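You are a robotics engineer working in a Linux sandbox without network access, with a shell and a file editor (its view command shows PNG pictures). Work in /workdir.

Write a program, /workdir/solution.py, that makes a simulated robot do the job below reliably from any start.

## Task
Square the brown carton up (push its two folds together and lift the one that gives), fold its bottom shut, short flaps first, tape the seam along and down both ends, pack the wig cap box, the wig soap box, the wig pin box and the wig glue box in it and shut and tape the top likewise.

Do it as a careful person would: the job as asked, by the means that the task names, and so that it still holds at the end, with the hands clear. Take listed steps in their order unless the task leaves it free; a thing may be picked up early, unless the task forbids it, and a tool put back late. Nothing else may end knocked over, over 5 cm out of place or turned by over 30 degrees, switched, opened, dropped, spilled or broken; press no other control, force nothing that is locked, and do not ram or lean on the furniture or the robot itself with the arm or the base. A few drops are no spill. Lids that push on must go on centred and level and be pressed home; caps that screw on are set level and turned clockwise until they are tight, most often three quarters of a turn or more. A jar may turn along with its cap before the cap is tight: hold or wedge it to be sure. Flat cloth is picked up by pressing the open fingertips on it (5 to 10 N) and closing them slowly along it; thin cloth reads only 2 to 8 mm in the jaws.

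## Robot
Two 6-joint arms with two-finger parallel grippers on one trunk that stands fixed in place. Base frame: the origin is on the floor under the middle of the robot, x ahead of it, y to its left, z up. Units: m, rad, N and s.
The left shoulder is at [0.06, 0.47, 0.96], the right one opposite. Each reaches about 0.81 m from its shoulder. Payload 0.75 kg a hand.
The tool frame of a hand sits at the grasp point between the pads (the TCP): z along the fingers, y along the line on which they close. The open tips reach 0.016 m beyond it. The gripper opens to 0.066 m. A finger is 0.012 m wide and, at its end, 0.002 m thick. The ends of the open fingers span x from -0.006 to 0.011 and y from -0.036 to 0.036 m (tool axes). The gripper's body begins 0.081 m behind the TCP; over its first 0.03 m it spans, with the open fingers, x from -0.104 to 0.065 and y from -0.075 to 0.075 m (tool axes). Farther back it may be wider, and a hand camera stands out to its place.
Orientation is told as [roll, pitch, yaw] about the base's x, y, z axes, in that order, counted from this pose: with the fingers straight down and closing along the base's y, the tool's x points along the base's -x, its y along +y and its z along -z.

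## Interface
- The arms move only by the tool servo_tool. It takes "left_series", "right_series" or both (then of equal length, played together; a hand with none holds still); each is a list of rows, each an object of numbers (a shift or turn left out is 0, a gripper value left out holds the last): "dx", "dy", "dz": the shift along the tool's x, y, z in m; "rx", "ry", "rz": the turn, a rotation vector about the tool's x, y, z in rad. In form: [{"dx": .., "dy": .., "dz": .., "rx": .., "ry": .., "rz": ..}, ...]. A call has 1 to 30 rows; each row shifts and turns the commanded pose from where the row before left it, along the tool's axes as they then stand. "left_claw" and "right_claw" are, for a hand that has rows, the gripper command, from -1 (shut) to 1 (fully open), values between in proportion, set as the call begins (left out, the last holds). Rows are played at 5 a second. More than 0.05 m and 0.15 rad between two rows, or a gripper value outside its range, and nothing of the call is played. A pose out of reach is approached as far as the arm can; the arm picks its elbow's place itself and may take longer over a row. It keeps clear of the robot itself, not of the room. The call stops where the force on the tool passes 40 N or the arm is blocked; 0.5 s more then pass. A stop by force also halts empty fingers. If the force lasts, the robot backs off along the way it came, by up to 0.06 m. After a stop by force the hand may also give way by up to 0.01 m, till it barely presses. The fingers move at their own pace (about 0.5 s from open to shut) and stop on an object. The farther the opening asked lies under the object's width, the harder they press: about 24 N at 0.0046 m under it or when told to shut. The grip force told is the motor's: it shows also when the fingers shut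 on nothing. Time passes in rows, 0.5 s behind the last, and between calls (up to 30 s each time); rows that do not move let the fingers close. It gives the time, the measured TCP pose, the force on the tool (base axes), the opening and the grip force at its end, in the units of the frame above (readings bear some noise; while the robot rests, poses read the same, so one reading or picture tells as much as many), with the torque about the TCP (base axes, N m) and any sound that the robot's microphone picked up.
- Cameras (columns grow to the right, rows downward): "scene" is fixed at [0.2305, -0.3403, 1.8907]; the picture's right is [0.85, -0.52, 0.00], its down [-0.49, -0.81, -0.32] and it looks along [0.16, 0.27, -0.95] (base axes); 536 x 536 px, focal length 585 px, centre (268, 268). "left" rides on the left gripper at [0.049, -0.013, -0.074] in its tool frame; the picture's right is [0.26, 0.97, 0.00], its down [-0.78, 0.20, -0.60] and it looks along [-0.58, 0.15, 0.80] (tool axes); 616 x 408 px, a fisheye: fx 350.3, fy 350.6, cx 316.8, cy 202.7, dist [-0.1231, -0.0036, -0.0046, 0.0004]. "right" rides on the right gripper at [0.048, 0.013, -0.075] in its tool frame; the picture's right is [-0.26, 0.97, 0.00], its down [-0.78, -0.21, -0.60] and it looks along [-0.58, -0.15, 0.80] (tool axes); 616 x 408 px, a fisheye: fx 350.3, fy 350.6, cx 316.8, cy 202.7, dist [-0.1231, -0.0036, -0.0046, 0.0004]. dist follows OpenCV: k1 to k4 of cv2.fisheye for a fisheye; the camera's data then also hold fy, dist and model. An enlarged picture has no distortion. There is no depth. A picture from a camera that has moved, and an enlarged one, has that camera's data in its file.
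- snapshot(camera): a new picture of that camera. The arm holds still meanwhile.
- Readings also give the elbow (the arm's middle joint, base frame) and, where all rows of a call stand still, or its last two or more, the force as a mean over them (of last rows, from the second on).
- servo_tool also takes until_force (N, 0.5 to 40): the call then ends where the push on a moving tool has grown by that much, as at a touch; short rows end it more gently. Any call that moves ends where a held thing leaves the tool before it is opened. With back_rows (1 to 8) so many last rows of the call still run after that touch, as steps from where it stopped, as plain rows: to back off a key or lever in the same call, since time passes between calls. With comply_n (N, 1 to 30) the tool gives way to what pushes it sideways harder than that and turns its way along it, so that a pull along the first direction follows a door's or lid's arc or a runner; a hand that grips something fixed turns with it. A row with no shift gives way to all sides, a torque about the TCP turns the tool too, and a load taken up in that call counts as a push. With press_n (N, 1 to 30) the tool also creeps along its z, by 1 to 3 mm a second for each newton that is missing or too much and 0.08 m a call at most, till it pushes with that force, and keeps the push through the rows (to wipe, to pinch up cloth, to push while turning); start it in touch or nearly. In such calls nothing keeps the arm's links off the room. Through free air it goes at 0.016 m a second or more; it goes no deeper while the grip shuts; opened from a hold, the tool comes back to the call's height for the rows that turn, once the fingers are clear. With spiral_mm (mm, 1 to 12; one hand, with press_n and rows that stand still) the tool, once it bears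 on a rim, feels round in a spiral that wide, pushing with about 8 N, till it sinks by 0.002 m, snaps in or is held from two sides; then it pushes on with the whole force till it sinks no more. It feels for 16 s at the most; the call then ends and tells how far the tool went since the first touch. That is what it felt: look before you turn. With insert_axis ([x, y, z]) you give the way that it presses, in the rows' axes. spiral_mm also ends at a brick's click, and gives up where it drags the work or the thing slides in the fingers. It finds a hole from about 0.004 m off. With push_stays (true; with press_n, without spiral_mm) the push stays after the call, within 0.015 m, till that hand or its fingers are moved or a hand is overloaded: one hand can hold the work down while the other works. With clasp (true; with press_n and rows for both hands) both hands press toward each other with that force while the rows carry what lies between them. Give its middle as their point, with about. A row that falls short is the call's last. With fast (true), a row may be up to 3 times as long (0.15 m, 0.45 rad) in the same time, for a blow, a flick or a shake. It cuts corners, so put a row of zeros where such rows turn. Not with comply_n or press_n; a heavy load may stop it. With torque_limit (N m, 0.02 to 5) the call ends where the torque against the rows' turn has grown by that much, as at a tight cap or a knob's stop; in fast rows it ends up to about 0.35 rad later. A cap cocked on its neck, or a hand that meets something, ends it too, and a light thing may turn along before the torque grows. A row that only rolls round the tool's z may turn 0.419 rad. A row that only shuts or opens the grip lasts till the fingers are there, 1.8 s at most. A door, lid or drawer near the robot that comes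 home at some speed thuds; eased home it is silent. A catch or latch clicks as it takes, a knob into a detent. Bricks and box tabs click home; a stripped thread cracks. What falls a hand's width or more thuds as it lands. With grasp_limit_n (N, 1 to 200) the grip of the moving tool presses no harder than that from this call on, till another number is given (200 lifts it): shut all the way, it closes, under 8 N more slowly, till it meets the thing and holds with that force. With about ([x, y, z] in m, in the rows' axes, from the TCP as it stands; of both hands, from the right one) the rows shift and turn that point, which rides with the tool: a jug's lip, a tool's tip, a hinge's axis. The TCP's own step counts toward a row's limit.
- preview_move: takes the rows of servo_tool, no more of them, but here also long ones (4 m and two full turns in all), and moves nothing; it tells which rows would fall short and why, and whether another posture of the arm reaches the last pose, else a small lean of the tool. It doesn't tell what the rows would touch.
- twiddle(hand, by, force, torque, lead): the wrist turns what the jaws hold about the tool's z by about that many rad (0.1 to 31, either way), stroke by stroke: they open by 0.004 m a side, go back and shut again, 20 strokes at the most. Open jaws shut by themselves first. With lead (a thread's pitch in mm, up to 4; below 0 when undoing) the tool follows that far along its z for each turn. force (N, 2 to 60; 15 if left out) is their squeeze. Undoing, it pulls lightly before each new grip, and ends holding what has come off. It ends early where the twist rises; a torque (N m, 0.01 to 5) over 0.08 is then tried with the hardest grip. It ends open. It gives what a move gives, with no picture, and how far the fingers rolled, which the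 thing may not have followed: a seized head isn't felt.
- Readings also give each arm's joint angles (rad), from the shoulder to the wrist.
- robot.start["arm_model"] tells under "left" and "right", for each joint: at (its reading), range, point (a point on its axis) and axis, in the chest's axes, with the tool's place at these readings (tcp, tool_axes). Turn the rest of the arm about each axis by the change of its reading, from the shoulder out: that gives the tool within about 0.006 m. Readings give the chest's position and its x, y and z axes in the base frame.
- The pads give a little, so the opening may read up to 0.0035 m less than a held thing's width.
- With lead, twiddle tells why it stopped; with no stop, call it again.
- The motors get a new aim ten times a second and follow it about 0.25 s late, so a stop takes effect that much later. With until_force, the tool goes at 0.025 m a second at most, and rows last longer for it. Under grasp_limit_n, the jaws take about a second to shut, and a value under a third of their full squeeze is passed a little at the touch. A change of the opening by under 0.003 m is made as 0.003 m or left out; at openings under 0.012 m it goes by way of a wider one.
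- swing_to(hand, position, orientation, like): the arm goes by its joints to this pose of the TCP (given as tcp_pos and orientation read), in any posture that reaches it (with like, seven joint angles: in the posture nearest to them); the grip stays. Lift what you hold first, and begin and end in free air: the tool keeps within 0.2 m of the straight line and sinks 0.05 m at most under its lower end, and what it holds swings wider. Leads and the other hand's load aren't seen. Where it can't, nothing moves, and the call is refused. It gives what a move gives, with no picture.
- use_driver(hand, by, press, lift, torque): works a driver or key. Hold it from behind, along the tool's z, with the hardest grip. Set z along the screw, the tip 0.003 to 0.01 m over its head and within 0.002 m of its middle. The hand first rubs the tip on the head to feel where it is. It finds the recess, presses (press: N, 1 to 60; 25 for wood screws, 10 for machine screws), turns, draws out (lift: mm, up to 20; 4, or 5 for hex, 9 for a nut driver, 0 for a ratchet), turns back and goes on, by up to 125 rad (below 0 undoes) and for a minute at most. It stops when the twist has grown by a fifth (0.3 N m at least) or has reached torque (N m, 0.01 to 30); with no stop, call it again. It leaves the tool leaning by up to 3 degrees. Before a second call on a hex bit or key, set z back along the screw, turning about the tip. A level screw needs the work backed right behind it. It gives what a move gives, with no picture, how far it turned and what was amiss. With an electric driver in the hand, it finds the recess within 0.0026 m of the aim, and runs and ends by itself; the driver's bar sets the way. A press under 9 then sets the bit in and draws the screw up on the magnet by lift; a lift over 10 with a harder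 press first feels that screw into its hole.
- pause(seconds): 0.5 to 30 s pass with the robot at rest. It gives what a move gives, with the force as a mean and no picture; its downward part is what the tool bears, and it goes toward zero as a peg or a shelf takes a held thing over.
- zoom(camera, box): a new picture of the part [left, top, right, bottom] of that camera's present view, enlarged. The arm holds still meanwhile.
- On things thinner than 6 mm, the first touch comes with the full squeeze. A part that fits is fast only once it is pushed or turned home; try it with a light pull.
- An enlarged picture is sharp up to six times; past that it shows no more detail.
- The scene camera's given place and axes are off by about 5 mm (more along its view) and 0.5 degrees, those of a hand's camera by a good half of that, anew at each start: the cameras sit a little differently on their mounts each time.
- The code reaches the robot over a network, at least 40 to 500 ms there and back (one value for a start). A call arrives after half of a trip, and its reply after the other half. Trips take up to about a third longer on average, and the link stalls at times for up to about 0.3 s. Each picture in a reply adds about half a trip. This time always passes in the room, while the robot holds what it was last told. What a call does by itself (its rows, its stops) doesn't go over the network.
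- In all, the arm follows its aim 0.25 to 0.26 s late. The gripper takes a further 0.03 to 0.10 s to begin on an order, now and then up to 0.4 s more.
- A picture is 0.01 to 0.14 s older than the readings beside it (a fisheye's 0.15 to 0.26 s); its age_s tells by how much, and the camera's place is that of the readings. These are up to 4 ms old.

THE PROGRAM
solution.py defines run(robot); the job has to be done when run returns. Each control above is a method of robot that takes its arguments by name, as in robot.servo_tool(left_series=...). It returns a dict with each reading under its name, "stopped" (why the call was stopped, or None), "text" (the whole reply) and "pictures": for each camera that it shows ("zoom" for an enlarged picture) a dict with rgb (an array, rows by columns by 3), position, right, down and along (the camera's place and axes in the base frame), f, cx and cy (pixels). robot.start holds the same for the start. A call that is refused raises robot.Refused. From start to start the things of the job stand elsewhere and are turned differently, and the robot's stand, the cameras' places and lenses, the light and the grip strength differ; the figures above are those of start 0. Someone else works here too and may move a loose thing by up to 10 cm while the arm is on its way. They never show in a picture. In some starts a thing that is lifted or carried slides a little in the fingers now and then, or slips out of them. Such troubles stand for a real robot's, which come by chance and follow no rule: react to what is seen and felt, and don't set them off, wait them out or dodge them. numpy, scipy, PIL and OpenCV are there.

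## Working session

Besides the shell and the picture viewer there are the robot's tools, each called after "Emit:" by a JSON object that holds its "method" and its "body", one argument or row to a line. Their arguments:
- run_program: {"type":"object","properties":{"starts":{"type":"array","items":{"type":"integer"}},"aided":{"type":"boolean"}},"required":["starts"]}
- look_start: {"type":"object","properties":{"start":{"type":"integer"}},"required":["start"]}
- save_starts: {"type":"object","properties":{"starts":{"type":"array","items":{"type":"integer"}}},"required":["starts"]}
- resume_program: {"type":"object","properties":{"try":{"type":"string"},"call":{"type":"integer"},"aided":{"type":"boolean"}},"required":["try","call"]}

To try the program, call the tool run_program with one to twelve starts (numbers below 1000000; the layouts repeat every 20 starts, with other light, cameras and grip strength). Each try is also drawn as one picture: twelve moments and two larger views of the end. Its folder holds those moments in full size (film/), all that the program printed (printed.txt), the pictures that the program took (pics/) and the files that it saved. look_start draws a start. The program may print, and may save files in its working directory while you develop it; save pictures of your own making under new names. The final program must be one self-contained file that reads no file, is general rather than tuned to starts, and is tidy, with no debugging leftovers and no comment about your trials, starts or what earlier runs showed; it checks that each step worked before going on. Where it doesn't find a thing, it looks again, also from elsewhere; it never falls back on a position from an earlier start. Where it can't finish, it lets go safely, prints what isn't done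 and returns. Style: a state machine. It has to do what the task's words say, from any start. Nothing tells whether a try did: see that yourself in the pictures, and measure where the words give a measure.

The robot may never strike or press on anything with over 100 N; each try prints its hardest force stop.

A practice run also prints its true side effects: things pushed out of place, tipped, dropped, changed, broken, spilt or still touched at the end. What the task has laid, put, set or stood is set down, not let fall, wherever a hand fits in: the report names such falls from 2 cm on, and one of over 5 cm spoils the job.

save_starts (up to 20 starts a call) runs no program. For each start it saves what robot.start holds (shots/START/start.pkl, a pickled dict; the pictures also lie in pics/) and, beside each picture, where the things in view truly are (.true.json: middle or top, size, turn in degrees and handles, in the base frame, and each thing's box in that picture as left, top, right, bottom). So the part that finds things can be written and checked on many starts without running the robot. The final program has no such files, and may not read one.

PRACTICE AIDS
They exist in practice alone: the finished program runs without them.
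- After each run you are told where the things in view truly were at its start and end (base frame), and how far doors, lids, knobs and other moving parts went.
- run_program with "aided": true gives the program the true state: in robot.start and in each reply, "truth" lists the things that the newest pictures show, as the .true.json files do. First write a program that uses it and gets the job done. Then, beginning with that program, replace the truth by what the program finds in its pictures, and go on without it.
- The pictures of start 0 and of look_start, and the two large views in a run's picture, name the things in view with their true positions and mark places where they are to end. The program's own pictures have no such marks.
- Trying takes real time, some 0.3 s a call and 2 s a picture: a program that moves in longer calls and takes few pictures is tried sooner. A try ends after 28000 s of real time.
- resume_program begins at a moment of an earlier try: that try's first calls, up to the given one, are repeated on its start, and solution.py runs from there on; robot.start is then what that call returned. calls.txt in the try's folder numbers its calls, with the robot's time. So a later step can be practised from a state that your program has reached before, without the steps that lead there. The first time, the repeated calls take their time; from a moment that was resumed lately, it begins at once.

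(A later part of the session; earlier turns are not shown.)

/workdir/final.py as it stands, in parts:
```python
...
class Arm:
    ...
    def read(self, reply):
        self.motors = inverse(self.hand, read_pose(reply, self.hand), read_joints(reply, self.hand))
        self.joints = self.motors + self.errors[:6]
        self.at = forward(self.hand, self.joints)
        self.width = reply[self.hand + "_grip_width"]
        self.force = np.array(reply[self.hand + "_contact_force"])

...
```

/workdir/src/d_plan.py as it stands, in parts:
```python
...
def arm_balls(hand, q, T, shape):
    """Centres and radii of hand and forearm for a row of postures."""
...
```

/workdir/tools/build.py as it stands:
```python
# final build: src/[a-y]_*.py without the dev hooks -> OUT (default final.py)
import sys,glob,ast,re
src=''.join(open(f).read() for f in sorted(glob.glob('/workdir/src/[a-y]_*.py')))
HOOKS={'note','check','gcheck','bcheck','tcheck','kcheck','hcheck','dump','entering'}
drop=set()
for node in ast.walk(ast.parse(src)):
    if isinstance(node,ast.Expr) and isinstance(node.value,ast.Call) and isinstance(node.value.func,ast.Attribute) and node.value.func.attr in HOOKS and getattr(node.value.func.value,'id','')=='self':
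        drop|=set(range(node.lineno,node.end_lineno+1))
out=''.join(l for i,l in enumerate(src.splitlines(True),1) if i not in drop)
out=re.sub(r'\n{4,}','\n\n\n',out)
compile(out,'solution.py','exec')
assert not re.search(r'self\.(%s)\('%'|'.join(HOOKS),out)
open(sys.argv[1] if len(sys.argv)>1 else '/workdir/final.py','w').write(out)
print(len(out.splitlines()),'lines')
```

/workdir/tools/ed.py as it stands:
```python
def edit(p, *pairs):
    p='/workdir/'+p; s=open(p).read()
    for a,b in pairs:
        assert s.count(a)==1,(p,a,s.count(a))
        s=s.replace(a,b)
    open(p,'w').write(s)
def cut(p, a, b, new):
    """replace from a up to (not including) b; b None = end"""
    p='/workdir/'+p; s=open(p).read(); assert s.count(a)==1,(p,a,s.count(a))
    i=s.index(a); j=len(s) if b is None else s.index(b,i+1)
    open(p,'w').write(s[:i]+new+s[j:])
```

```bash
cd /workdir && cat src/a_base.py src/b_arms.py
```

```text
from collections import Counter
from contextlib import suppress

import cv2
import numpy as np
from scipy.optimize import least_squares, minimize
from scipy.spatial.transform import Rotation

X, Y, Z = np.eye(3)
HANDS = ("left", "right")
SIDE = {"left": 1.0, "right": -1.0}
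DOWN = np.diag([-1.0, 1.0, -1.0])
SIGNS = np.array([(i, j, k) for i in (-1, 1) for j in (-1, 1) for k in (-1, 1)])
rad = np.radians


# ---------------------------------------------------------------- geometry

def unit(v):
    v = np.asarray(v, float)
    return v / (np.linalg.norm(v, axis=-1, keepdims=True) + 1e-12)


def rot(axis, angle=1.0):
    return cv2.Rodrigues(np.asarray(axis, float) * angle)[0]


def rotvec(R):
    return Rotation.from_matrix(R).as_rotvec()


def pose(p=(0, 0, 0), R=None):
    T = np.eye(4)
    T[:3, 3] = p
    if R is not None:
        T[:3, :3] = R
    return T


def inv(T):
    return pose(-T[:3, :3].T @ T[:3, 3], T[:3, :3].T)


def apply(T, points):
    return np.asarray(points, float) @ T[:3, :3].T + T[:3, 3]


def shifted(T, d):
    return pose(T[:3, 3] + d, T[:3, :3])


def aim(along, closing):
    """Tool axes with the fingers along one direction, closing as nearly as can be along another."""
    z = unit(along)
    y = unit(closing - z * (z @ closing))
    return np.column_stack([np.cross(y, z), y, z])


def blend(A, B, t):
    turn = rotvec(A[:3, :3].T @ B[:3, :3])
    return pose(A[:3, 3] * (1 - t) + B[:3, 3] * t, A[:3, :3] @ rot(turn, t))


def gap(A, B):
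    return np.linalg.norm(A[:3, 3] - B[:3, 3]), np.linalg.norm(rotvec(A[:3, :3].T @ B[:3, :3]))


def wrap(a, period=2 * np.pi):
    return (a + period / 2) % period - period / 2


# ---------------------------------------------------------------- arm kinematics

UPPER, ELBOW_SET, FOREARM, HAND = 0.3, 0.06, 0.3, 0.2
Q_LOW = np.array([-3.05, -1.81, 0.04, -3.05, -1.83, -3.05])
Q_HIGH = np.array([3.05, 1.22, 3.10, 3.05, 2.19, 3.05])
STRETCHED = 0.5


def shoulder(hand):
    return np.array([0.06, 0.47 * SIDE[hand], 0.96])


def forward(hand, q):
    """Tool pose for six joint angles, all counted as on the right arm."""
    base = rot(Z, q[0])
    fore = base @ rot(Y, q[1] + q[2])
    R = fore @ rot(Z, q[3]) @ rot(Y, q[4]) @ rot(Z, q[5])
    elbow = shoulder(hand) + base @ rot(Y, q[1]) @ [ELBOW_SET, 0, UPPER]
    return pose(elbow + FOREARM * fore[:, 2] + HAND * R[:, 2], R)


def inverse(hand, T, near):
    """Joint angles for a tool pose, in the wrist posture nearest to the given angles."""
    w = T[:3, 3] - HAND * T[:3, 2] - shoulder(hand)
    upper, bend = np.hypot(UPPER, ELBOW_SET), np.arctan2(ELBOW_SET, UPPER)
    elbow = np.arccos(np.clip((w @ w - upper ** 2 - FOREARM ** 2) / (2 * upper * FOREARM), -1, 1))
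    lean = np.arctan2(np.hypot(w[0], w[1]), w[2])
    lean -= np.arctan2(FOREARM * np.sin(elbow), upper + FOREARM * np.cos(elbow))
    arm = [np.arctan2(w[1], w[0]), lean - bend, elbow + bend]
    M = (rot(Z, arm[0]) @ rot(Y, arm[1] + arm[2])).T @ T[:3, :3]
    options = []
    for s in (1, -1):
        wrist = [np.arctan2(s * M[1, 2], s * M[0, 2]), s * np.arccos(np.clip(M[2, 2], -1, 1)),
                 np.arctan2(s * M[2, 1], -s * M[2, 0])]
        q = np.array(arm + wrist)
        options.append(near + wrap(q - near))
    return min(options, key=lambda q: np.abs(q - near).sum())


def follow(hand, q, path):
    """The postures that an arm goes through along a path, beginning with the given one."""
    joints = [q]
    for T in path:
        joints.append(inverse(hand, T, joints[-1]))
    return np.array(joints)


def room(q):
    """How far a posture keeps from the ends of the joints and from a stretched elbow."""
    return min((q - Q_LOW).min(), (Q_HIGH - q).min(), q[2] - STRETCHED)


def read_pose(reply, hand):
    R = Rotation.from_euler("xyz", reply[hand + "_orientation"]).as_matrix() @ DOWN
    return pose(reply[hand + "_tcp_pos"], R)


def read_joints(reply, hand):
    s = -SIDE[hand]
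    return np.array(reply[hand + "_joint angles"])[[0, 1, 3, 4, 5, 6]] * [s, 1, 1, s, 1, s]


def rows_for(start, path):
    rows = []
    for T in path:
        step = inv(start) @ T
        values = np.r_[step[:3, 3], rotvec(step[:3, :3])]
        rows.append(dict(zip(("dx", "dy", "dz", "rx", "ry", "rz"), map(float, values))))
        start = T
    return rows


# ---------------------------------------------------------------- motion

STIFFNESS = np.array([140.0, 110.0, 380.0, 60.0, 120.0, 20.0])
JAW = 0.066
TIP = 0.016
TABLE = 0.74


class Trouble(Exception):
    """A step did not work out."""


class Cramped(Trouble):
    """An arm lacks the reach or the room for a step."""


def yielding(hand, q, T):
    """How far each joint sags under the arm's weight, and how far its friction holds it back."""
    base, top = rot(Z, q[0]), shoulder(hand)
    out = base[:, 0]
    elbow = top + base @ rot(Y, q[1]) @ [ELBOW_SET, 0, UPPER]
    wrist, palm = T[:3, 3] - HAND * T[:3, 2], T[:3, 3] - 0.1 * T[:3, 2]
    fore = base @ rot(Y, q[1] + q[2])
    droop = np.cross(T[:3, 2], -Z)
    at_shoulder = ((palm - top) + 0.8 * (wrist - top) + 0.9 * (elbow - top)) @ out
    at_elbow = ((palm - elbow) + 0.6 * (wrist - elbow)) @ out
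    sag = [0, 1 + 22.5 * at_shoulder, 14 * at_elbow, 6.5 * droop @ fore[:, 2], 4 * droop @ (fore @ rot(Z, q[3]))[:, 1], 0]
    friction = [3, 6.4 + 14.5 * abs(at_shoulder), 4.6 + 7 * abs(at_elbow), 4.5, 4, 3]
    return np.array(sag) / 1000, np.array(friction) / 1000


def torques(hand, q, T, force):
    """The joint torques with which the tool exerts a force."""
    base, top, tip = rot(Z, q[0]), shoulder(hand), T[:3, 3]
    elbow = top + base @ rot(Y, q[1]) @ [ELBOW_SET, 0, UPPER]
    wrist, fore = tip - HAND * T[:3, 2], base @ rot(Y, q[1] + q[2])
    axes = [Z, base[:, 1], base[:, 1], fore[:, 2], (fore @ rot(Z, q[3]))[:, 1], T[:3, 2]]
    return np.array([a @ np.cross(tip - p, force) for a, p in zip(axes, [top, top, elbow, wrist, wrist, wrist])])


class Arm:
    """What was commanded of one arm and where it is; errors holds its joints' offsets and those of its camera's mount."""

    def __init__(self, hand):
        self.hand = hand
        self.errors = np.zeros(12)
        self.lead = np.zeros(6)
        self.trim = np.zeros(6)
        self.push = np.zeros(3)
        self.sent = self.goal = self.q = None

    def read(self, reply):
        self.motors = inverse(self.hand, read_pose(reply, self.hand), read_joints(reply, self.hand))
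        self.joints = self.motors + self.errors[:6]
        self.at = forward(self.hand, self.joints)
        self.width = reply[self.hand + "_grip_width"]
        self.force = np.array(reply[self.hand + "_contact_force"])

    def motors_for(self, q):
        """The angles to ask of the motors so that the joints come to rest at q."""
        return q - self.errors[:6] - yielding(self.hand, q, forward(self.hand, q))[0]

    def command_for(self, T):
        """The pose to ask for so that the arm, held back by its friction, comes to T."""
        q = inverse(self.hand, T, self.q)
        self.friction = yielding(self.hand, q, T)[1]
        self.lead = np.clip(self.lead + 5.0 * (q - self.q), -self.friction, self.friction)
        self.trim *= np.exp(-np.abs(q - self.q).max() / 0.3)
        self.q, self.goal = q, T
        give = torques(self.hand, q, T, self.push) / STIFFNESS
        return forward(self.hand, self.motors_for(q) + give + self.lead + self.trim)

    def restart(self, sent):
        """Go on from where the arm is, given what it was last commanded."""
        self.sent, self.goal, self.q = sent, self.at, self.joints
        self.lead, self.trim, self.push = np.zeros(6), np.zeros(6), np.zeros(3)

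    def yield_to(self, T):
        """Take the pose at which the arm has been stopped for its goal."""
        self.goal, self.q, self.lead = T, inverse(self.hand, T, self.q), np.zeros(6)

    def miss(self):
        return self.at[:3, 3] - self.goal[:3, 3]


class Body:
    """Both arms, moved along paths that are given in the base frame."""

    def __init__(self, robot):
        self.robot = robot
        self.arms = {hand: Arm(hand) for hand in HANDS}
        self.take(robot.start)

    def __getitem__(self, hand):
        return self.arms[hand]

    def take(self, reply):
        self.reply = reply
        for arm in self.arms.values():
            arm.read(reply)
        return reply

    def correct(self, errors):
        """Reckon with these errors of the arms from now on."""
        for hand, arm in self.arms.items():
            arm.errors = errors[hand]
            arm.read(self.reply)
            arm.restart(arm.sent)

    def swing(self, hand, posture):
        """Go by the joints to a posture; afterwards the commanded pose is known exactly."""
        arm = self[hand]
        q = arm.motors_for(posture)
        sent = forward(hand, q)
        s = -SIDE[hand]
        angles = Rotation.from_matrix(sent[:3, :3] @ DOWN).as_euler("xyz")
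        self.take(self.robot.swing_to(hand=hand, position=sent[:3, 3].tolist(), orientation=angles.tolist(),
                                      like=np.insert(q * [s, 1, 1, s, 1, s], 2, 0.0).tolist()))
        arm.restart(sent)
        self.halt_if_stopped([hand])

    def halt_if_stopped(self, hands):
        if self.reply["stopped"]:
            for hand in hands:
                self[hand].restart(forward(hand, self[hand].motors_for(self[hand].joints)))
            raise Trouble("a move was stopped: %s" % self.reply["stopped"])

    def play(self, commands, claws, **options):
        """Send commanded poses as rows, with more rows put in where a step is too long for one."""
        legs = {hand: list(zip([self[hand].sent] + path, path)) for hand, path in commands.items()}
        parts = [int(max(max(d / 0.045, a / 0.14) for d, a in (gap(*leg) for leg in step))) + 1 for step in zip(*legs.values())]
        commands = {hand: [blend(A, B, (k + 1) / n) for (A, B), n in zip(legs[hand], parts) for k in range(n)] for hand in legs}
        count = sum(parts)
        for first in range(0, count, 30):
            call = dict(options)
            for hand, path in commands.items():
                arm, part = self[hand], path[first:first + 30]
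                call[hand + "_series"] = rows_for(arm.sent, part)
                arm.sent = part[-1]
                if hand in claws:
                    call[hand + "_claw"] = float(np.clip(2 * claws[hand] / JAW - 1, -1, 1))
            self.take(self.robot.servo_tool(**call))
            self.halt_if_stopped(commands)

    def move(self, speed=0.12, claws=None, push=None, rows=1, **paths):
        """Run hands through equally many poses, in step with each other.

        push gives the force that a hand is to exert: one for the end of its path, or one for each pose.
        """
        paths = {h: [self[h].goal] + (p if isinstance(p, list) else [p]) for h, p in paths.items()}
        legs = len(next(iter(paths.values()))) - 1
        cost = [max(max(d / (0.2 * speed), a / min(0.1, speed)) for d, a in (gap(p[i], p[i + 1]) for p in paths.values()))
                for i in range(legs)]
        marks = np.r_[0, np.cumsum(np.array(cost) + 1e-6)]
        for slower in (1, 2, 4):
            shares = np.linspace(0, 1, slower * max(int(np.ceil(marks[-1])), rows) + 1)[1:]
            places = np.interp(shares * marks[-1], marks, np.arange(legs + 1))
            steps = np.minimum(places.astype(int), legs - 1)
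            tracks = {h: [blend(p[i], p[i + 1], at - i) for i, at in zip(steps, places)] for h, p in paths.items()}
            joints = np.array([follow(hand, self[hand].q, track) for hand, track in tracks.items()])
            jump = np.abs(np.diff(joints, axis=1)).max()
            if jump < 0.3:
                break
        if jump > 0.45 or min(room(q) for q in joints[:, 1:].reshape(-1, 6)) < 0:
            raise Cramped("an arm can't go through its path")
        commands = {}
        for hand, track in tracks.items():
            arm = self[hand]
            forces = np.vstack([arm.push, (push or {}).get(hand, arm.push)])
            commands[hand] = []
            for at, T in zip(places if len(forces) > 2 else shares, track):
                arm.push = np.array([np.interp(at, np.arange(len(forces)), f) for f in forces.T])
                commands[hand].append(arm.command_for(T))
        self.play(commands, claws or {})

    def settle(self, *hands, within=0.0015, tries=3):
        """Work off what the free hands still lack of their goals."""
        for _ in range(tries):
            commands = {}
            for hand in hands:
                arm = self[hand]
                if np.linalg.norm(arm.miss()) > within:
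                    lack = arm.q - arm.joints
                    turned = (lack * arm.lead < 0) & (np.abs(lack) > 0.002)
                    arm.trim += np.clip(lack, -0.03, 0.03) * np.where(turned, 0.5, 1.0)
                    arm.lead = np.where(turned, np.sign(lack) * arm.friction * 0.8, arm.lead)
                    commands[hand] = [arm.command_for(arm.goal)] * 2
            if not commands:
                return
            self.play(commands, {})

    def land(self, **pushes):
        """Let hands that hover just over something sink onto it under a push alone, and take where they are for their goals."""
        self.move(push=pushes, rows=4, **{hand: self[hand].goal for hand in pushes})
        for hand in pushes:
            arm = self[hand]
            arm.yield_to(shifted(arm.goal, apply(arm.at, TIP * Z) - apply(arm.goal, TIP * Z)))

    def grip(self, rows=4, limit=None, **widths):
        options = {} if limit is None else {"grasp_limit_n": limit}
        self.play({hand: [self[hand].sent] * rows for hand in widths}, widths, **options)

    def ease(self, *hands):
        """Stop pushing, and take the hands' present poses for their goals."""
        for hand in hands:
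            self[hand].yield_to(self[hand].at)
            self[hand].push = max(self[hand].push[2], 0) * Z
        self.play({hand: [self[hand].command_for(self[hand].goal)] * 2 for hand in hands}, {})
```

```bash
cd /workdir && grep -n "arm_balls" src/*.py exp/*.py tools/*.py | head; python3 - <<'E'
exec(open('/workdir/tools/ed.py').read())
edit('src/a_base.py',('from collections import Counter\n','''"""Square up a carton, shut and tape its bottom, pack four boxes in it, and shut and tape its top.

The hand cameras first calibrate the arms; after that, every step is chosen from how the carton is seen to stand (see Job).
Poses are 4 x 4 matrices in the base frame, and a block is a pose with the half sizes of a cuboid.
"""
from collections import Counter
'''))
E
cat src/d_plan.py
```

```text
src/d_plan.py:22:def arm_balls(hand, q, T, shape):
src/d_plan.py:100:    centres, radii = arm_balls(hand, q, T, shape)


# ---------------------------------------------------------------- keeping clear

def hand_balls(hand, width):
    """The hand as balls (x, y, z, radius) in its tool frame; the fingertips come first."""
    balls = []
    for back in (3, 11, 20, 30, 42, 55, 68, 80):
        radius, half = min(2.5 + 0.1 * back, 9), min(5.3 + 0.27 * back, 27)
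        across = 500 * width + min(1 + 0.44 * back, 27) - radius
        balls += [(x * (half - radius), s * across, back, radius) for s in (-1, 1) for x in (-1, 1)]
    balls += [(x, y, 102, 13) for x in (-8, 8) for y in np.linspace(-63, 63, 8)]
    balls += [(52, -13 * SIDE[hand], 95, 16), (34, -13 * SIDE[hand], 108, 12), (-42, 0, 140, 15), (-26, -15, 113, 12), (-26, 15, 113, 12)]
    balls += [(x, y, back, 16) for x in (-70, -90) for y in (-10, 10) for back in (133, 146)]
    balls += [(0, 0, back, 32) for back in (132, 160, 188, 216)]
    return np.array(balls) * [0.001, 0.001, -0.001, 0.001] + [0, 0, TIP, 0]


FINGERTIPS = 16


def arm_balls(hand, q, T, shape):
    """Centres and radii of hand and forearm for a row of postures."""
    lean = q[:, 1] + q[:, 2]
    fore = np.stack([np.cos(q[:, 0]) * np.sin(lean), np.sin(q[:, 0]) * np.sin(lean), np.cos(lean)], -1)
    wrist = T[:, :3, 3] - HAND * T[:, :3, 2]
    links = wrist[:, None] - fore[:, None] * np.linspace(0.04, FOREARM, 6)[:, None]
    centres = np.einsum("nij,bj->nbi", T[:, :3, :3], shape[:, :3]) + T[:, None, :3, 3]
    return np.concatenate([centres, links], 1), np.r_[shape[:, 3], np.full(6, 0.035)]


def distances(points, blocks):
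    """How far each point lies from the nearest of some blocks, given as (frame, half sizes)."""
    if not blocks:
        return np.full(points.shape[:-1], np.inf)
    frames, halves = np.array([b[0] for b in blocks]), np.array([b[1] for b in blocks])
    axes = frames[:, :3, :3].transpose(1, 0, 2).reshape(3, -1)
    origins = np.einsum("mi,mij->mj", frames[:, :3, 3], frames[:, :3, :3])
    beyond = np.abs((points @ axes).reshape(*points.shape[:-1], -1, 3) - origins) - halves
    return (np.linalg.norm(np.maximum(beyond, 0), axis=-1) + np.minimum(beyond.max(-1), 0)).min(-1)


def block(low, high):
    low, high = np.array(low, float), np.array(high, float)
    return pose((low + high) / 2), (high - low) / 2


TRUNK = [block((-0.4, -0.7, 0.3), (0.16, 0.7, 0.89))]
TABLE_TOP = block((-1, -2, 0), (2, 2, TABLE))


def postures(hand, T):
    """Joint angles for a row of poses: with the wrist bent one way, and bent the other."""
    w = T[:, :3, 3] - HAND * T[:, :3, 2] - shoulder(hand)
    upper, bend = np.hypot(UPPER, ELBOW_SET), np.arctan2(ELBOW_SET, UPPER)
    cosine = ((w * w).sum(1) - upper ** 2 - FOREARM ** 2) / (2 * upper * FOREARM)
    elbow = np.arccos(np.clip(cosine, -1, 1))
    lean = np.arctan2(np.hypot(w[:, 0], w[:, 1]), w[:, 2])
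    lean -= np.arctan2(FOREARM * np.sin(elbow), upper + FOREARM * np.cos(elbow))
    arm = [np.arctan2(w[:, 1], w[:, 0]), lean - bend, elbow + bend - np.maximum(cosine - 1, 0)]
    fore = Rotation.from_euler("ZY", np.column_stack([arm[0], lean + elbow])).as_matrix()
    M = fore.transpose(0, 2, 1) @ T[:, :3, :3]
    return [np.column_stack(arm + [np.arctan2(s * M[:, 1, 2], s * M[:, 0, 2]), s * np.arccos(np.clip(M[:, 2, 2], -1, 1)),
                                   np.arctan2(s * M[:, 2, 1], -s * M[:, 2, 0])]) for s in (1, -1)]


def strain(q):
    """A cost for a row of postures; from 100 on they can't be gone through."""
    ends = np.minimum(q - Q_LOW, Q_HIGH - q).min()
    elbow, wrist = q[:, 2].min() - STRETCHED, np.abs(q[:, 4]).min()
    jump = np.abs(np.diff(q, axis=0)).max() if len(q) > 1 else 0
    lack = max(0.08 - ends, 0.04 - elbow, 0.15 - wrist, jump - 1.2)
    return (100 + 100 * lack if lack > 0 else 0) + sum(
        weight * max(0, 1 - value / ample) ** 2 for weight, value, ample in ((4, ends, 0.5), (6, elbow, 0.6), (5, wrist, 0.6)))


def dense(path, step=0.02, turn=0.15):
    """A path with poses filled in, and for each of them the number of the nearest given pose."""
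    poses, numbers = [path[0]], [0]
    for i, (A, B) in enumerate(zip(path, path[1:])):
        far, angle = gap(A, B)
        count = int(max(far / step, angle / turn)) + 1
        poses += [blend(A, B, (k + 1) / count) for k in range(count)]
        numbers += [i + round((k + 1) / count) for k in range(count)]
    return np.array(poses), np.array(numbers)


def arm_blocks(hand, q, width):
    """An arm as blocks, for the other one to keep clear of."""
    T = forward(hand, q)
    parts = [((0, 0, 17), (11, 500 * width + 10, 18)), ((0, 0, 62), (26, 500 * width + 26, 27)), ((0, 0, 102), (21, 76, 13)),
             ((45, -13 * SIDE[hand], 100), (22, 16, 20)), ((-68, 0, 139), (38, 26, 22)), ((0, 0, 180), (32, 32, 68))]
    blocks = [(T @ pose(np.array(at) * [0.001, 0.001, -0.001] + TIP * Z), np.array(half) / 1000) for at, half in parts]
    fore = rot(Z, q[0]) @ rot(Y, q[1] + q[2])
    return blocks + [(pose(T[:3, 3] - HAND * T[:3, 2] - fore[:, 2] * FOREARM / 2, fore), np.array([0.035, 0.035, 0.18]))]


def gaps(hand, q, T, shape, blocks, skip=0):
    """The least gap between the arm and the blocks in each of some postures."""
    centres, radii = arm_balls(hand, q, T, shape)
    return (distances(centres[:, skip:], blocks) - radii[skip:]).min(1)


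def tight(room_left, ample):
    return 8 * max(0, 1 - room_left / ample) ** 2


class Way:
    """A path for one hand, with the joint angles that go with it and its cost."""

    def __init__(self, hand, key, path, q, cost):
        self.hand, self.key, self.path, self.q, self.cost = hand, key, path, q, cost
        self.gap = self.graze = np.inf


def choose(hand, options, shape, fixed, scenes=None, near=None, ample=0.02):
    """The best of some paths, given as (key, cost, poses).

    scenes gives, for a key, two lists of blocks for each pose: those to keep clear of, and those that the fingertips work on.
    """
    ways = []
    for key, cost, path in options:
        for q in postures(hand, np.array(path)):
            away = 0 if near is None else 0.2 * np.abs(q[0] - near)[3:].sum()
            ways.append(Way(hand, key, path, q, cost + strain(q) + away))
    ways.sort(key=lambda way: way.cost)
    best = None
    for way in ways:
        if best is not None and way.cost >= best.cost:
            break
        T, bare = np.array(way.path), way.cost
        way.gap = min(gaps(hand, way.q, T, shape, fixed).min(), gaps(hand, way.q, T, shape, [TABLE_TOP], 2 * FINGERTIPS).min())
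        way.cost = bare + tight(way.gap, ample)
        for i, (avoided, touched) in list(enumerate(scenes(way.key) if scenes else []))[::-1]:
            if best is not None and way.cost >= best.cost:
                break
            way.gap = min(way.gap, gaps(hand, way.q[i:i + 1], T[i:i + 1], shape, avoided)[0])
            way.graze = min(way.graze, gaps(hand, way.q[i:i + 1], T[i:i + 1], shape, touched, FINGERTIPS)[0])
            way.cost = bare + tight(way.gap, ample) + tight(way.graze + 0.004, 0.012) / 2
        if best is None or way.cost < best.cost:
            best = way
    return best


def detours(hand, start, goal, shape, blocks):
    """Ways from one posture to another: straight away, a swing by the joints, and straight in; the best first."""
    def straight(q, rise, inward, back=0.0):
        T = forward(hand, q)
        if rise + inward + back == 0:
            return 0, q
        poses = dense([T, shifted(T, rise * Z + inward * unit((shoulder(hand) - T[:3, 3]) * [1, 1, 0]) - back * T[:3, 2])])[0]
        Q = follow(hand, q, poses[1:])
        clear = gaps(hand, Q, poses, shape, blocks)
        stuck = min(room(p) for p in Q[1:]) < 0.02 or np.abs(np.diff(Q, axis=0)).max() > 0.4
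        return 0.6 + 4 * (rise + inward + back) + 100 * stuck + 3 * tight(clear[1:].min() + 0.002 - min(clear[0], 0), min(max(clear[0], 0.004), 0.02)), Q[-1]

    def swung(*through):
        cost = 0
        for a, b in zip(through, through[1:]):
            Q = np.linspace(a, b, int(np.abs(b - a).max() / 0.08) + 2)
            T = np.array([forward(hand, q) for q in Q])
            chord = np.linspace(T[0, :3, 3], T[-1, :3, 3], len(T))
            strays = np.linalg.norm(T[:, :3, 3] - chord, axis=1).max() > 0.18 or T[:, 2, 3].min() < chord[:, 2].min() - 0.04
            cost += 0.5 + 50 * strays + 3 * tight(gaps(hand, Q, T, shape, blocks).min(), 0.045)
        return cost

    steps = ((0, 0), (0.04, 0), (0.08, 0.03), (0.14, 0.08), (0.2, 0.12), (0.03, 0.08), (0.08, 0.16), (0.3, 0.15), (0, 0, 0.08), (0, 0.07, 0.07))
    outs, ins = ([straight(q, *step) for step in steps] for q in (start, goal))
    found = []
    for cost, a, b in sorted(((c + d, a, b) for c, a in outs for d, b in ins), key=lambda way: way[0]):
        if found and cost + 0.5 > min(way[0] for way in found) + 0.5:
            break
        found.append((cost + swung(a, b), [a, b]))
        if found[-1][0] > cost + 2:
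            middle = np.r_[0.6 * (a[0] + b[0]) / 2, -0.5, 1.7, (a[3:] + b[3:]) / 2]
            found.append((cost + swung(a, middle, b), [a, middle, b]))
    return sorted(found, key=lambda way: way[0])
```

```bash
cd /workdir && python3 - <<'E'
exec(open('/workdir/tools/ed.py').read())
edit('src/d_plan.py',('def arm_balls(hand, q, T, shape)','def arm_balls(q, T, shape)'),('arm_balls(hand, q, T, shape)','arm_balls(q, T, shape)'))
E
grep -n "def gaps\|gaps(" src/*.py | grep -v "^src/d_plan"; sed -i 's/def gaps(hand, q, T/def gaps(q, T/; s/gaps(hand, /gaps(/g' src/d_plan.py; grep -n "gaps(" src/*.py tools/*.py exp/*.py| cut -c1-170; cat src/m_hands.py
```

```text
src/m_hands.py:107:            if min(room(q) for q in joints[1:]) > 0.02 and gaps(hand, joints, poses, self.shape(hand), TRUNK).min() > 0.01:
src/d_plan.py:98:def gaps(q, T, shape, blocks, skip=0):
src/d_plan.py:132:        way.gap = min(gaps(way.q, T, shape, fixed).min(), gaps(way.q, T, shape, [TABLE_TOP], 2 * FINGERTIPS).min())
src/d_plan.py:137:            way.gap = min(way.gap, gaps(way.q[i:i + 1], T[i:i + 1], shape, avoided)[0])
src/d_plan.py:138:            way.graze = min(way.graze, gaps(way.q[i:i + 1], T[i:i + 1], shape, touched, FINGERTIPS)[0])
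src/d_plan.py:153:        clear = gaps(Q, poses, shape, blocks)
src/d_plan.py:164:            cost += 0.5 + 50 * strays + 3 * tight(gaps(Q, T, shape, blocks).min(), 0.045)
src/m_hands.py:107:            if min(room(q) for q in joints[1:]) > 0.02 and gaps(hand, joints, poses, self.shape(hand), TRUNK).min() > 0.01:
tools/dry.py:50:            g=gaps(h,Q,T,sh,parts(name,*b)).min(); s.low[h[0]+':'+name]=min(s.low.get(h[0]+':'+name,1),g)
tools/dry.py:51:        g=gaps(h,Q[-1:],T[-1:],sh,s.arm(other(h))).min(); s.low['arms']=min(s.low.get('arms',1),g)
exp/k1.py:21:            if strain(q) > 9 or gaps(h, q, T[None], j.shape(h), j.fixed() + j.arm(other(h))).min() < 0.05: continue


# ---------------------------------------------------------------- the work place

TRAYS = ("order tray", "gun tray")
GUN_PARTS = (((37, 9, 0), 0, (54, 23, 29)), ((37, 9, 0), 45, (54, 23, 29)), ((37, 9, 0), 90, (54, 23, 29)), ((37, 9, 0), 135, (54, 23, 29)),
             ((-80, -17.5, 0), 0, (74, 11, 17)), ((115, -40, 0), 0, (39, 23, 29)))
NO_LOAD = np.zeros((0, 4))


def parts(name, T, half):
    if name != GUN:
        return [(T, half)]
    return [(T @ pose(np.array(at) / 1000, rot(Z, rad(turn))), np.array(size) / 1000) for at, turn, size in GUN_PARTS]


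def tip_pose(tip, R, edge=0.0):
    """The tool pose that puts the middle of the fingertips, or an edge of them, at a point."""
    return pose(tip - R @ [edge, 0, TIP], R)


def other(hand):
    return HANDS[hand == "left"]


class Bench:
    """The robot with what it knows of the things round it; maybe lists other ways in which the carton may now be."""

    def __init__(self, robot):
        self.robot, self.body = robot, Body(robot)
        self.things, self.carton, self.maybe, self.fumbled = {}, None, [], set()
        self.loads, self.alarms = {hand: NO_LOAD for hand in HANDS}, Counter()

    def shape(self, hand, width=None):
        return np.r_[hand_balls(hand, self.body[hand].width if width is None else width), self.loads[hand]]

    def fixed(self, but=()):
        """The trunk and the known things, as blocks."""
        return TRUNK + [part for name, thing in self.things.items() if name not in but for part in parts(name, *thing)]

    def arm(self, hand):
        """An arm with what it holds, as blocks."""
        arm = self.body[hand]
        return arm_blocks(hand, arm.joints, arm.width) + [(arm.at @ pose(ball[:3]), np.full(3, 0.85 * ball[3])) for ball in self.loads[hand]]

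    def holds(self, hand):
        return len(self.loads[hand]) > 0

    def obstacles(self, hand):
        return self.fixed() + self.arm(other(hand)) + (self.carton.blocks() if self.carton else [])

    def free_place(self, place, heading):
        """The place nearest to a wanted one, to its left or right, where the standing carton keeps off the trays and off a hand at the gun."""
        rim = np.array([(x * (LENGTH / 2 + CARD), y * (WIDTH / 2 + CARD), 0) for x in np.linspace(-1, 1, 21) for y in np.linspace(-1, 1, 15)])
        taken = [self.things[name] for name in TRAYS] + [(self.gun_home @ pose(PINCHED), np.array([0.03, 0.082, 0.05]))]
        for aside in sorted(np.arange(-0.1, 0.16, 0.004), key=abs):
            free = place + aside * np.array([-0.25, 1])
            if distances(rim @ rot(Z, heading).T + [*free, TABLE + 0.005], taken).min() > 0.012:
                return free
        raise Trouble("there is no room for the carton between the trays")

    def sweep(self, hand, q):
        """Turn a hand's joints evenly to a posture: by a swing or, where the robot finds none, in rows."""
        try:
            self.body.swing(hand, q)
        except self.robot.Refused:
            self.note("refused")
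            self.body.move(0.2, **{hand: [forward(hand, between) for between in np.linspace(self.body[hand].q, q, 13)[1:]]})

    def travel(self, hand, q, width=None):
        """Bring a hand to a posture, round all that is known to be in the way."""
        arm = self.body[hand]
        shape = self.shape(hand, max(arm.width, width or 0))
        claws = {} if width is None else {hand: width}
        if np.abs(q - arm.q).max() < 0.06:
            return self.body.move(0.15, claws, **{hand: forward(hand, q)})
        for cost, through in detours(hand, arm.q, q, shape, self.obstacles(hand) + [TABLE_TOP])[:3]:
            self.note("travel", hand, round(cost, 1), len(through))
            if cost > 30:
                break
            try:
                if through[0] is not arm.q:
                    self.body.move(0.2, **{hand: forward(hand, through[0])})
                for posture in through[1:]:
                    self.sweep(hand, posture)
            except Cramped:
                continue
            if through[-1] is not q or claws:
                self.body.move(0.15, claws, **{hand: forward(hand, q)})
            return
        raise Cramped("the %s hand finds no free way" % hand)

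    def enter(self, way, width=None):
        """Bring a hand to the beginning of a way."""
        self.note(way.hand, way.key, "cost %.1f gap %.0f graze %.0f" % (way.cost, way.gap * 1000, way.graze * 1000), way.q[0].round(2), way.q[-1].round(2))
        if way.cost > 40:
            raise Cramped("the %s hand can't get at its work" % way.hand)
        self.travel(way.hand, way.q[0], width)

    def draw_back(self, hand):
        """Draw a hand out of what it is at: back along its fingers, or as nearly so as the arm can."""
        arm = self.body[hand]
        back = -arm.goal[:3, 2]
        for way in (0.05 * back + 0.02 * Z, 0.06 * Z, 0.04 * unit(shoulder(hand) - arm.goal[:3, 3]) + 0.03 * Z):
            poses = dense([arm.goal, shifted(arm.goal, way)])[0]
            joints = follow(hand, arm.q, poses[1:])
            if min(room(q) for q in joints[1:]) > 0.02 and gaps(hand, joints, poses, self.shape(hand), TRUNK).min() > 0.01:
                return self.body.move(0.08, **{hand: poses[-1]})
```

```bash
cd /workdir && sed -i 's/gaps(hand, /gaps(/g' src/m_hands.py && sed -i 's/gaps(h,/gaps(/g' tools/dry.py && timeout 500 python3 tools/dry.py 3 2>&1 | tail -8; python3 tools/build.py solution.py && cp -r src keep/src_106
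```

```text
layout 3 [0.5   0.265]
  tape [0.384 0.129] pack [0.37 0.08] drag [-0.095  0.015]
  park            6s cpu 0.3 tl 10 
  stow_box cap   11s cpu 0.3 R 18 
  stow_box soa   14s cpu 0.4 R 12 
  stow_box pin   13s cpu 0.1 R 18 
  total 860 s, cpu 19
2275 lines
```

Emit:
{"method": "run_program", "body": {
  "starts": [100,101,102,103,104,105,106,107,108,109,110,111],
  "aided": false
}}

```text
start 100: the program ran to its end; ended at 1233 s after 639 calls; force stops 0; side effects: none; picture: runs/111_start100/film.png
truly, at the start (base frame, m): wig cap box middle [0.391, -0.276, 0.761], turned -79.0 degrees; brown carton inside top [0.455, 0.165, 0.818], turned -90.0 degrees; wig soap box middle [0.475, -0.256, 0.76], turned -78.0 degrees; wig pin box middle [0.555, -0.238, 0.758], turned -76.0 degrees; wig glue box middle [0.625, -0.222, 0.759], turned -75.0 degrees; order tray middle [0.508, -0.249, 0.745], turned -77.0 degrees; brown carton right bottom flap middle [0.415, -0.02, 0.744], turned to -0.0 degrees (shut 90.0, open 0.0); brown carton back bottom flap middle [0.411, 0.015, 0.751], turned to 0.0 degrees (shut 90.0, open 0.0); brown carton left bottom flap middle [0.415, 0.2, 0.748], turned to 0.0 degrees (shut 90.0, open 0.0); brown carton front bottom flap middle [0.411, 0.165, 0.742], turned to 0.0 degrees (shut 90.0, open 0.0); brown carton back wall middle [0.5, 0.015, 0.751], turned to 178.0 degrees (shut 90.0, open 0.0); brown carton left wall middle [0.5, 0.2, 0.748], turned to 2.0 degrees (shut 90.0, open 0.0); brown carton back top flap middle [0.589, 0.015, 0.751], turned to 0.0 degrees (shut 90.0, open 0.0); brown carton left top flap middle [0.585, 0.2, 0.748], turned to 0.0 degrees (shut 90.0, open 0.0); brown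 carton front top flap middle [0.589, 0.165, 0.742], turned to 0.0 degrees (shut 90.0, open 0.0); red tape gun middle [0.501, 0.411, 0.773], turned 3.0 degrees
truly, at the end (base frame, m): brown carton middle [0.343, 0.173, 0.792], turned 30.0 degrees; red tape gun middle [0.491, 0.413, 0.773], turned 5.0 degrees; brown carton left top flap middle [0.318, 0.072, 0.839], turned to 90.1 degrees (shut 90.0, open 0.0); packing tray middle [0.506, 0.411, 0.745], turned -87.0 degrees; brown carton right top flap middle [0.448, 0.142, 0.839], turned to 90.0 degrees (shut 90.0, open 0.0); brown carton left wall middle [0.286, 0.052, 0.792], turned to 87.5 degrees (shut 90.0, open 0.0); brown carton right wall middle [0.481, 0.162, 0.792], turned to 87.5 degrees (shut 90.0, open 0.0); brown carton back top flap middle [0.405, 0.075, 0.843], turned to 90.3 degrees (shut 90.0, open 0.0); brown carton front top flap middle [0.361, 0.139, 0.843], turned to 90.3 degrees (shut 90.0, open 0.0); brown carton back wall middle [0.424, 0.042, 0.792], turned to 92.5 degrees (shut 90.0, open 0.0); order tray middle [0.508, -0.249, 0.745], turned -77.0 degrees; carton leaflet middle [0.837, 0.104, 0.873], turned -80.0 degrees
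truly, parts that move: brown carton right bottom flap turns from 90 (shut) to 0 (open) degrees: -0 at the start, -0.1 to 150.2 on the way, 89.8 at the end; brown carton back bottom flap turns from 90 (shut) to 0 (open) degrees: 0 at the start, -12.8 to 90.4 on the way, 90 at the end; brown carton left bottom flap turns from 90 (shut) to 0 (open) degrees: 0 at the start, 0 to 153.4 on the way, 89.7 at the end; brown carton front bottom flap turns from 90 (shut) to 0 (open) degrees: 0 at the start, -6.2 to 90.4 on the way, 90 at the end; brown carton back wall turns from 90 (shut) to 0 (open) degrees: 178 at the start, 45 to 178 on the way, 92.5 at the end; brown carton left wall turns from 90 (shut) to 0 (open) degrees: 2 at the start, 2 to 135 on the way, 87.5 at the end; brown carton back top flap turns from 90 (shut) to 0 (open) degrees: 0 at the start, -71.9 to 90.3 on the way, 90.3 at the end; brown carton left top flap turns from 90 (shut) to 0 (open) degrees: 0 at the start, 0 to 146.3 on the way, 90.1 at the end

start 101: the program ran to its end; ended at 1073 s after 578 calls; force stops 0; side effects: none; picture: runs/111_start101/film.png
truly, at the start (base frame, m): wig cap box middle [0.233, -0.265, 0.761], turned -90.0 degrees; brown carton inside top [0.305, 0.165, 0.818], turned -90.0 degrees; wig soap box middle [0.319, -0.262, 0.76], turned -89.0 degrees; wig pin box middle [0.401, -0.259, 0.758], turned -87.0 degrees; wig glue box middle [0.473, -0.256, 0.759], turned -85.0 degrees; brown carton back bottom flap middle [0.261, 0.015, 0.751], turned to 0.0 degrees (shut 90.0, open 0.0); brown carton front bottom flap middle [0.261, 0.165, 0.742], turned to 0.0 degrees (shut 90.0, open 0.0); brown carton left bottom flap middle [0.265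, 0.2, 0.748], turned to 0.0 degrees (shut 90.0, open 0.0); brown carton right bottom flap middle [0.265, -0.02, 0.744], turned to -0.0 degrees (shut 90.0, open 0.0); brown carton back wall middle [0.35, 0.015, 0.751], turned to 178.0 degrees (shut 90.0, open 0.0); brown carton left wall middle [0.35, 0.2, 0.748], turned to 2.0 degrees (shut 90.0, open 0.0); brown carton right wall middle [0.35, -0.02, 0.744], turned to 2.0 degrees (shut 90.0, open 0.0); order tray middle [0.353, -0.261, 0.745], turned -88.0 degrees; brown carton back top flap middle [0.439, 0.015, 0.751], turned to 0.0 degrees (shut 90.0, open 0.0); brown carton left top flap middle [0.435, 0.2, 0.748], turned to 0.0 degrees (shut 90.0, open 0.0); brown carton front top flap middle [0.439, 0.165, 0.742], turned to 0.0 degrees (shut 90.0, open 0.0)
truly, at the end (base frame, m): brown carton middle [0.342, 0.169, 0.792], turned 32.0 degrees; brown carton left top flap middle [0.323, 0.067, 0.839], turned to 90.0 degrees (shut 90.0, open 0.0); brown carton right top flap middle [0.449, 0.143, 0.839], turned to 90.0 degrees (shut 90.0, open 0.0); red tape gun middle [0.35, 0.439, 0.773], turned 3.0 degrees; brown carton right wall middle [0.481, 0.164, 0.792], turned to 87.4 degrees (shut 90.0, open 0.0); brown carton left wall middle [0.291, 0.046, 0.792], turned to 87.4 degrees (shut 90.0, open 0.0); brown carton front top flap middle [0.363, 0.136, 0.843], turned to 90.3 degrees (shut 90.0, open 0.0); brown carton back top flap middle [0.409, 0.074, 0.843], turned to 90.3 degrees (shut 90.0, open 0.0); packing tray middle [0.36, 0.442, 0.745], turned -89.0 degrees; brown carton back wall middle [0.429, 0.042, 0.792], turned to 92.6 degrees (shut 90.0, open 0.0); order tray middle [0.353, -0.261, 0.745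], turned -88.0 degrees; carton leaflet middle [0.66, 0.111, 0.873], turned -81.0 degrees
truly, parts that move: brown carton back bottom flap turns from 90 (shut) to 0 (open) degrees: 0 at the start, -12.1 to 90.4 on the way, 90 at the end; brown carton front bottom flap turns from 90 (shut) to 0 (open) degrees: 0 at the start, -5.5 to 90.4 on the way, 90 at the end; brown carton left bottom flap turns from 90 (shut) to 0 (open) degrees: 0 at the start, 0 to 151.3 on the way, 89.7 at the end; brown carton right bottom flap turns from 90 (shut) to 0 (open) degrees: -0 at the start, -0 to 150.4 on the way, 89.7 at the end; brown carton back wall turns from 90 (shut) to 0 (open) degrees: 178 at the start, 45 to 178 on the way, 92.6 at the end; brown carton left wall turns from 90 (shut) to 0 (open) degrees: 2 at the start, 2 to 135 on the way, 87.4 at the end; brown carton right wall turns from 90 (shut) to 0 (open) degrees: 2 at the start, 2 to 135 on the way, 87.4 at the end; brown carton back top flap turns from 90 (shut) to 0 (open) degrees: 0 at the start, -72.1 to 90.3 on the way, 90.3 at the end

start 102: the program ran to its end; ended at 1166 s after 615 calls; force stops 0; side effects: none; picture: runs/111_start102/film.png
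truly, at the start (base frame, m): brown carton middle [0.5, 0.065, 0.742], turned -90.0 degrees; wig cap box middle [0.386, -0.372, 0.761], turned -78.0 degrees; brown carton inside top [0.455, 0.065, 0.818], turned -90.0 degrees; wig soap box middle [0.47, -0.351, 0.76], turned -76.0 degrees; wig pin box middle [0.549, -0.331, 0.758], turned -75.0 degrees; wig glue box middle [0.619, -0.313, 0.759], turned -73.0 degrees; order tray middle [0.503, -0.343, 0.745], turned -76.0 degrees; brown carton left bottom flap middle [0.415, 0.1, 0.748], turned to 0.0 degrees (shut 90.0, open 0.0); brown carton front bottom flap middle [0.411, 0.065, 0.742], turned to 0.0 degrees (shut 90.0, open 0.0); brown carton back bottom flap middle [0.411, -0.085, 0.751], turned to 0.0 degrees (shut 90.0, open 0.0); brown carton right bottom flap middle [0.415, -0.12, 0.744], turned to -0.0 degrees (shut 90.0, open 0.0); brown carton left wall middle [0.5, 0.1, 0.748], turned to 2.0 degrees (shut 90.0, open 0.0); brown carton right wall middle [0.5, -0.12, 0.744], turned to 2.0 degrees (shut 90.0, open 0.0); brown carton back wall middle [0.5, -0.085, 0.751], turned to 178.0 degrees (shut 90.0, open 0.0); brown carton back top flap middle [0.589, -0.085, 0.751], turned to 0.0 degrees (shut 90.0, open 0.0); brown carton left top flap middle [0.585, 0.1, 0.748], turned to 0.0 degrees (shut 90.0, open 0.0)
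truly, at the end (base frame, m): brown carton middle [0.362, 0.145, 0.792], turned 29.0 degrees; red tape gun middle [0.501, 0.303, 0.773], turned 0.0 degrees; packing tray middle [0.51, 0.308, 0.745], turned -91.0 degrees; brown carton left top flap middle [0.336, 0.045, 0.839], turned to 90.0 degrees (shut 90.0, open 0.0); brown carton right top flap middle [0.467, 0.113, 0.839], turned to 90.0 degrees (shut 90.0, open 0.0); brown carton left wall middle [0.303, 0.025, 0.792], turned to 87.4 degrees (shut 90.0, open 0.0); brown carton right wall middle [0.499, 0.133, 0.792], turned to 87.4 degrees (shut 90.0, open 0.0); brown carton front top flap middle [0.38, 0.111, 0.843], turned to 90.3 degrees (shut 90.0, open 0.0); brown carton back top flap middle [0.423, 0.047, 0.843], turned to 90.3 degrees (shut 90.0, open 0.0); brown carton back wall middle [0.441, 0.013, 0.792], turned to 92.6 degrees (shut 90.0, open 0.0); order tray middle [0.502, -0.343, 0.745], turned -76.0 degrees
truly, parts that move: brown carton left bottom flap turns from 90 (shut) to 0 (open) degrees: 0 at the start, 0 to 150.8 on the way, 89.7 at the end; brown carton front bottom flap turns from 90 (shut) to 0 (open) degrees: 0 at the start, -5.9 to 90.4 on the way, 90 at the end; brown carton back bottom flap turns from 90 (shut) to 0 (open) degrees: 0 at the start, -11.8 to 90.4 on the way, 90 at the end; brown carton right bottom flap turns from 90 (shut) to 0 (open) degrees: -0 at the start, -0.1 to 149.5 on the way, 89.7 at the end; brown carton left wall turns from 90 (shut) to 0 (open) degrees: 2 at the start, 2 to 135 on the way, 87.4 at the end; brown carton right wall turns from 90 (shut) to 0 (open) degrees: 2 at the start, 2 to 135 on the way, 87.4 at the end; brown carton back wall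 turns from 90 (shut) to 0 (open) degrees: 178 at the start, 45 to 178 on the way, 92.6 at the end; brown carton back top flap turns from 90 (shut) to 0 (open) degrees: 0 at the start, -72.2 to 90.3 on the way, 90.3 at the end

start 103: the program ran to its end; ended at 1194 s after 690 calls; force stops 0; side effects: none; picture: runs/111_start103/film.png
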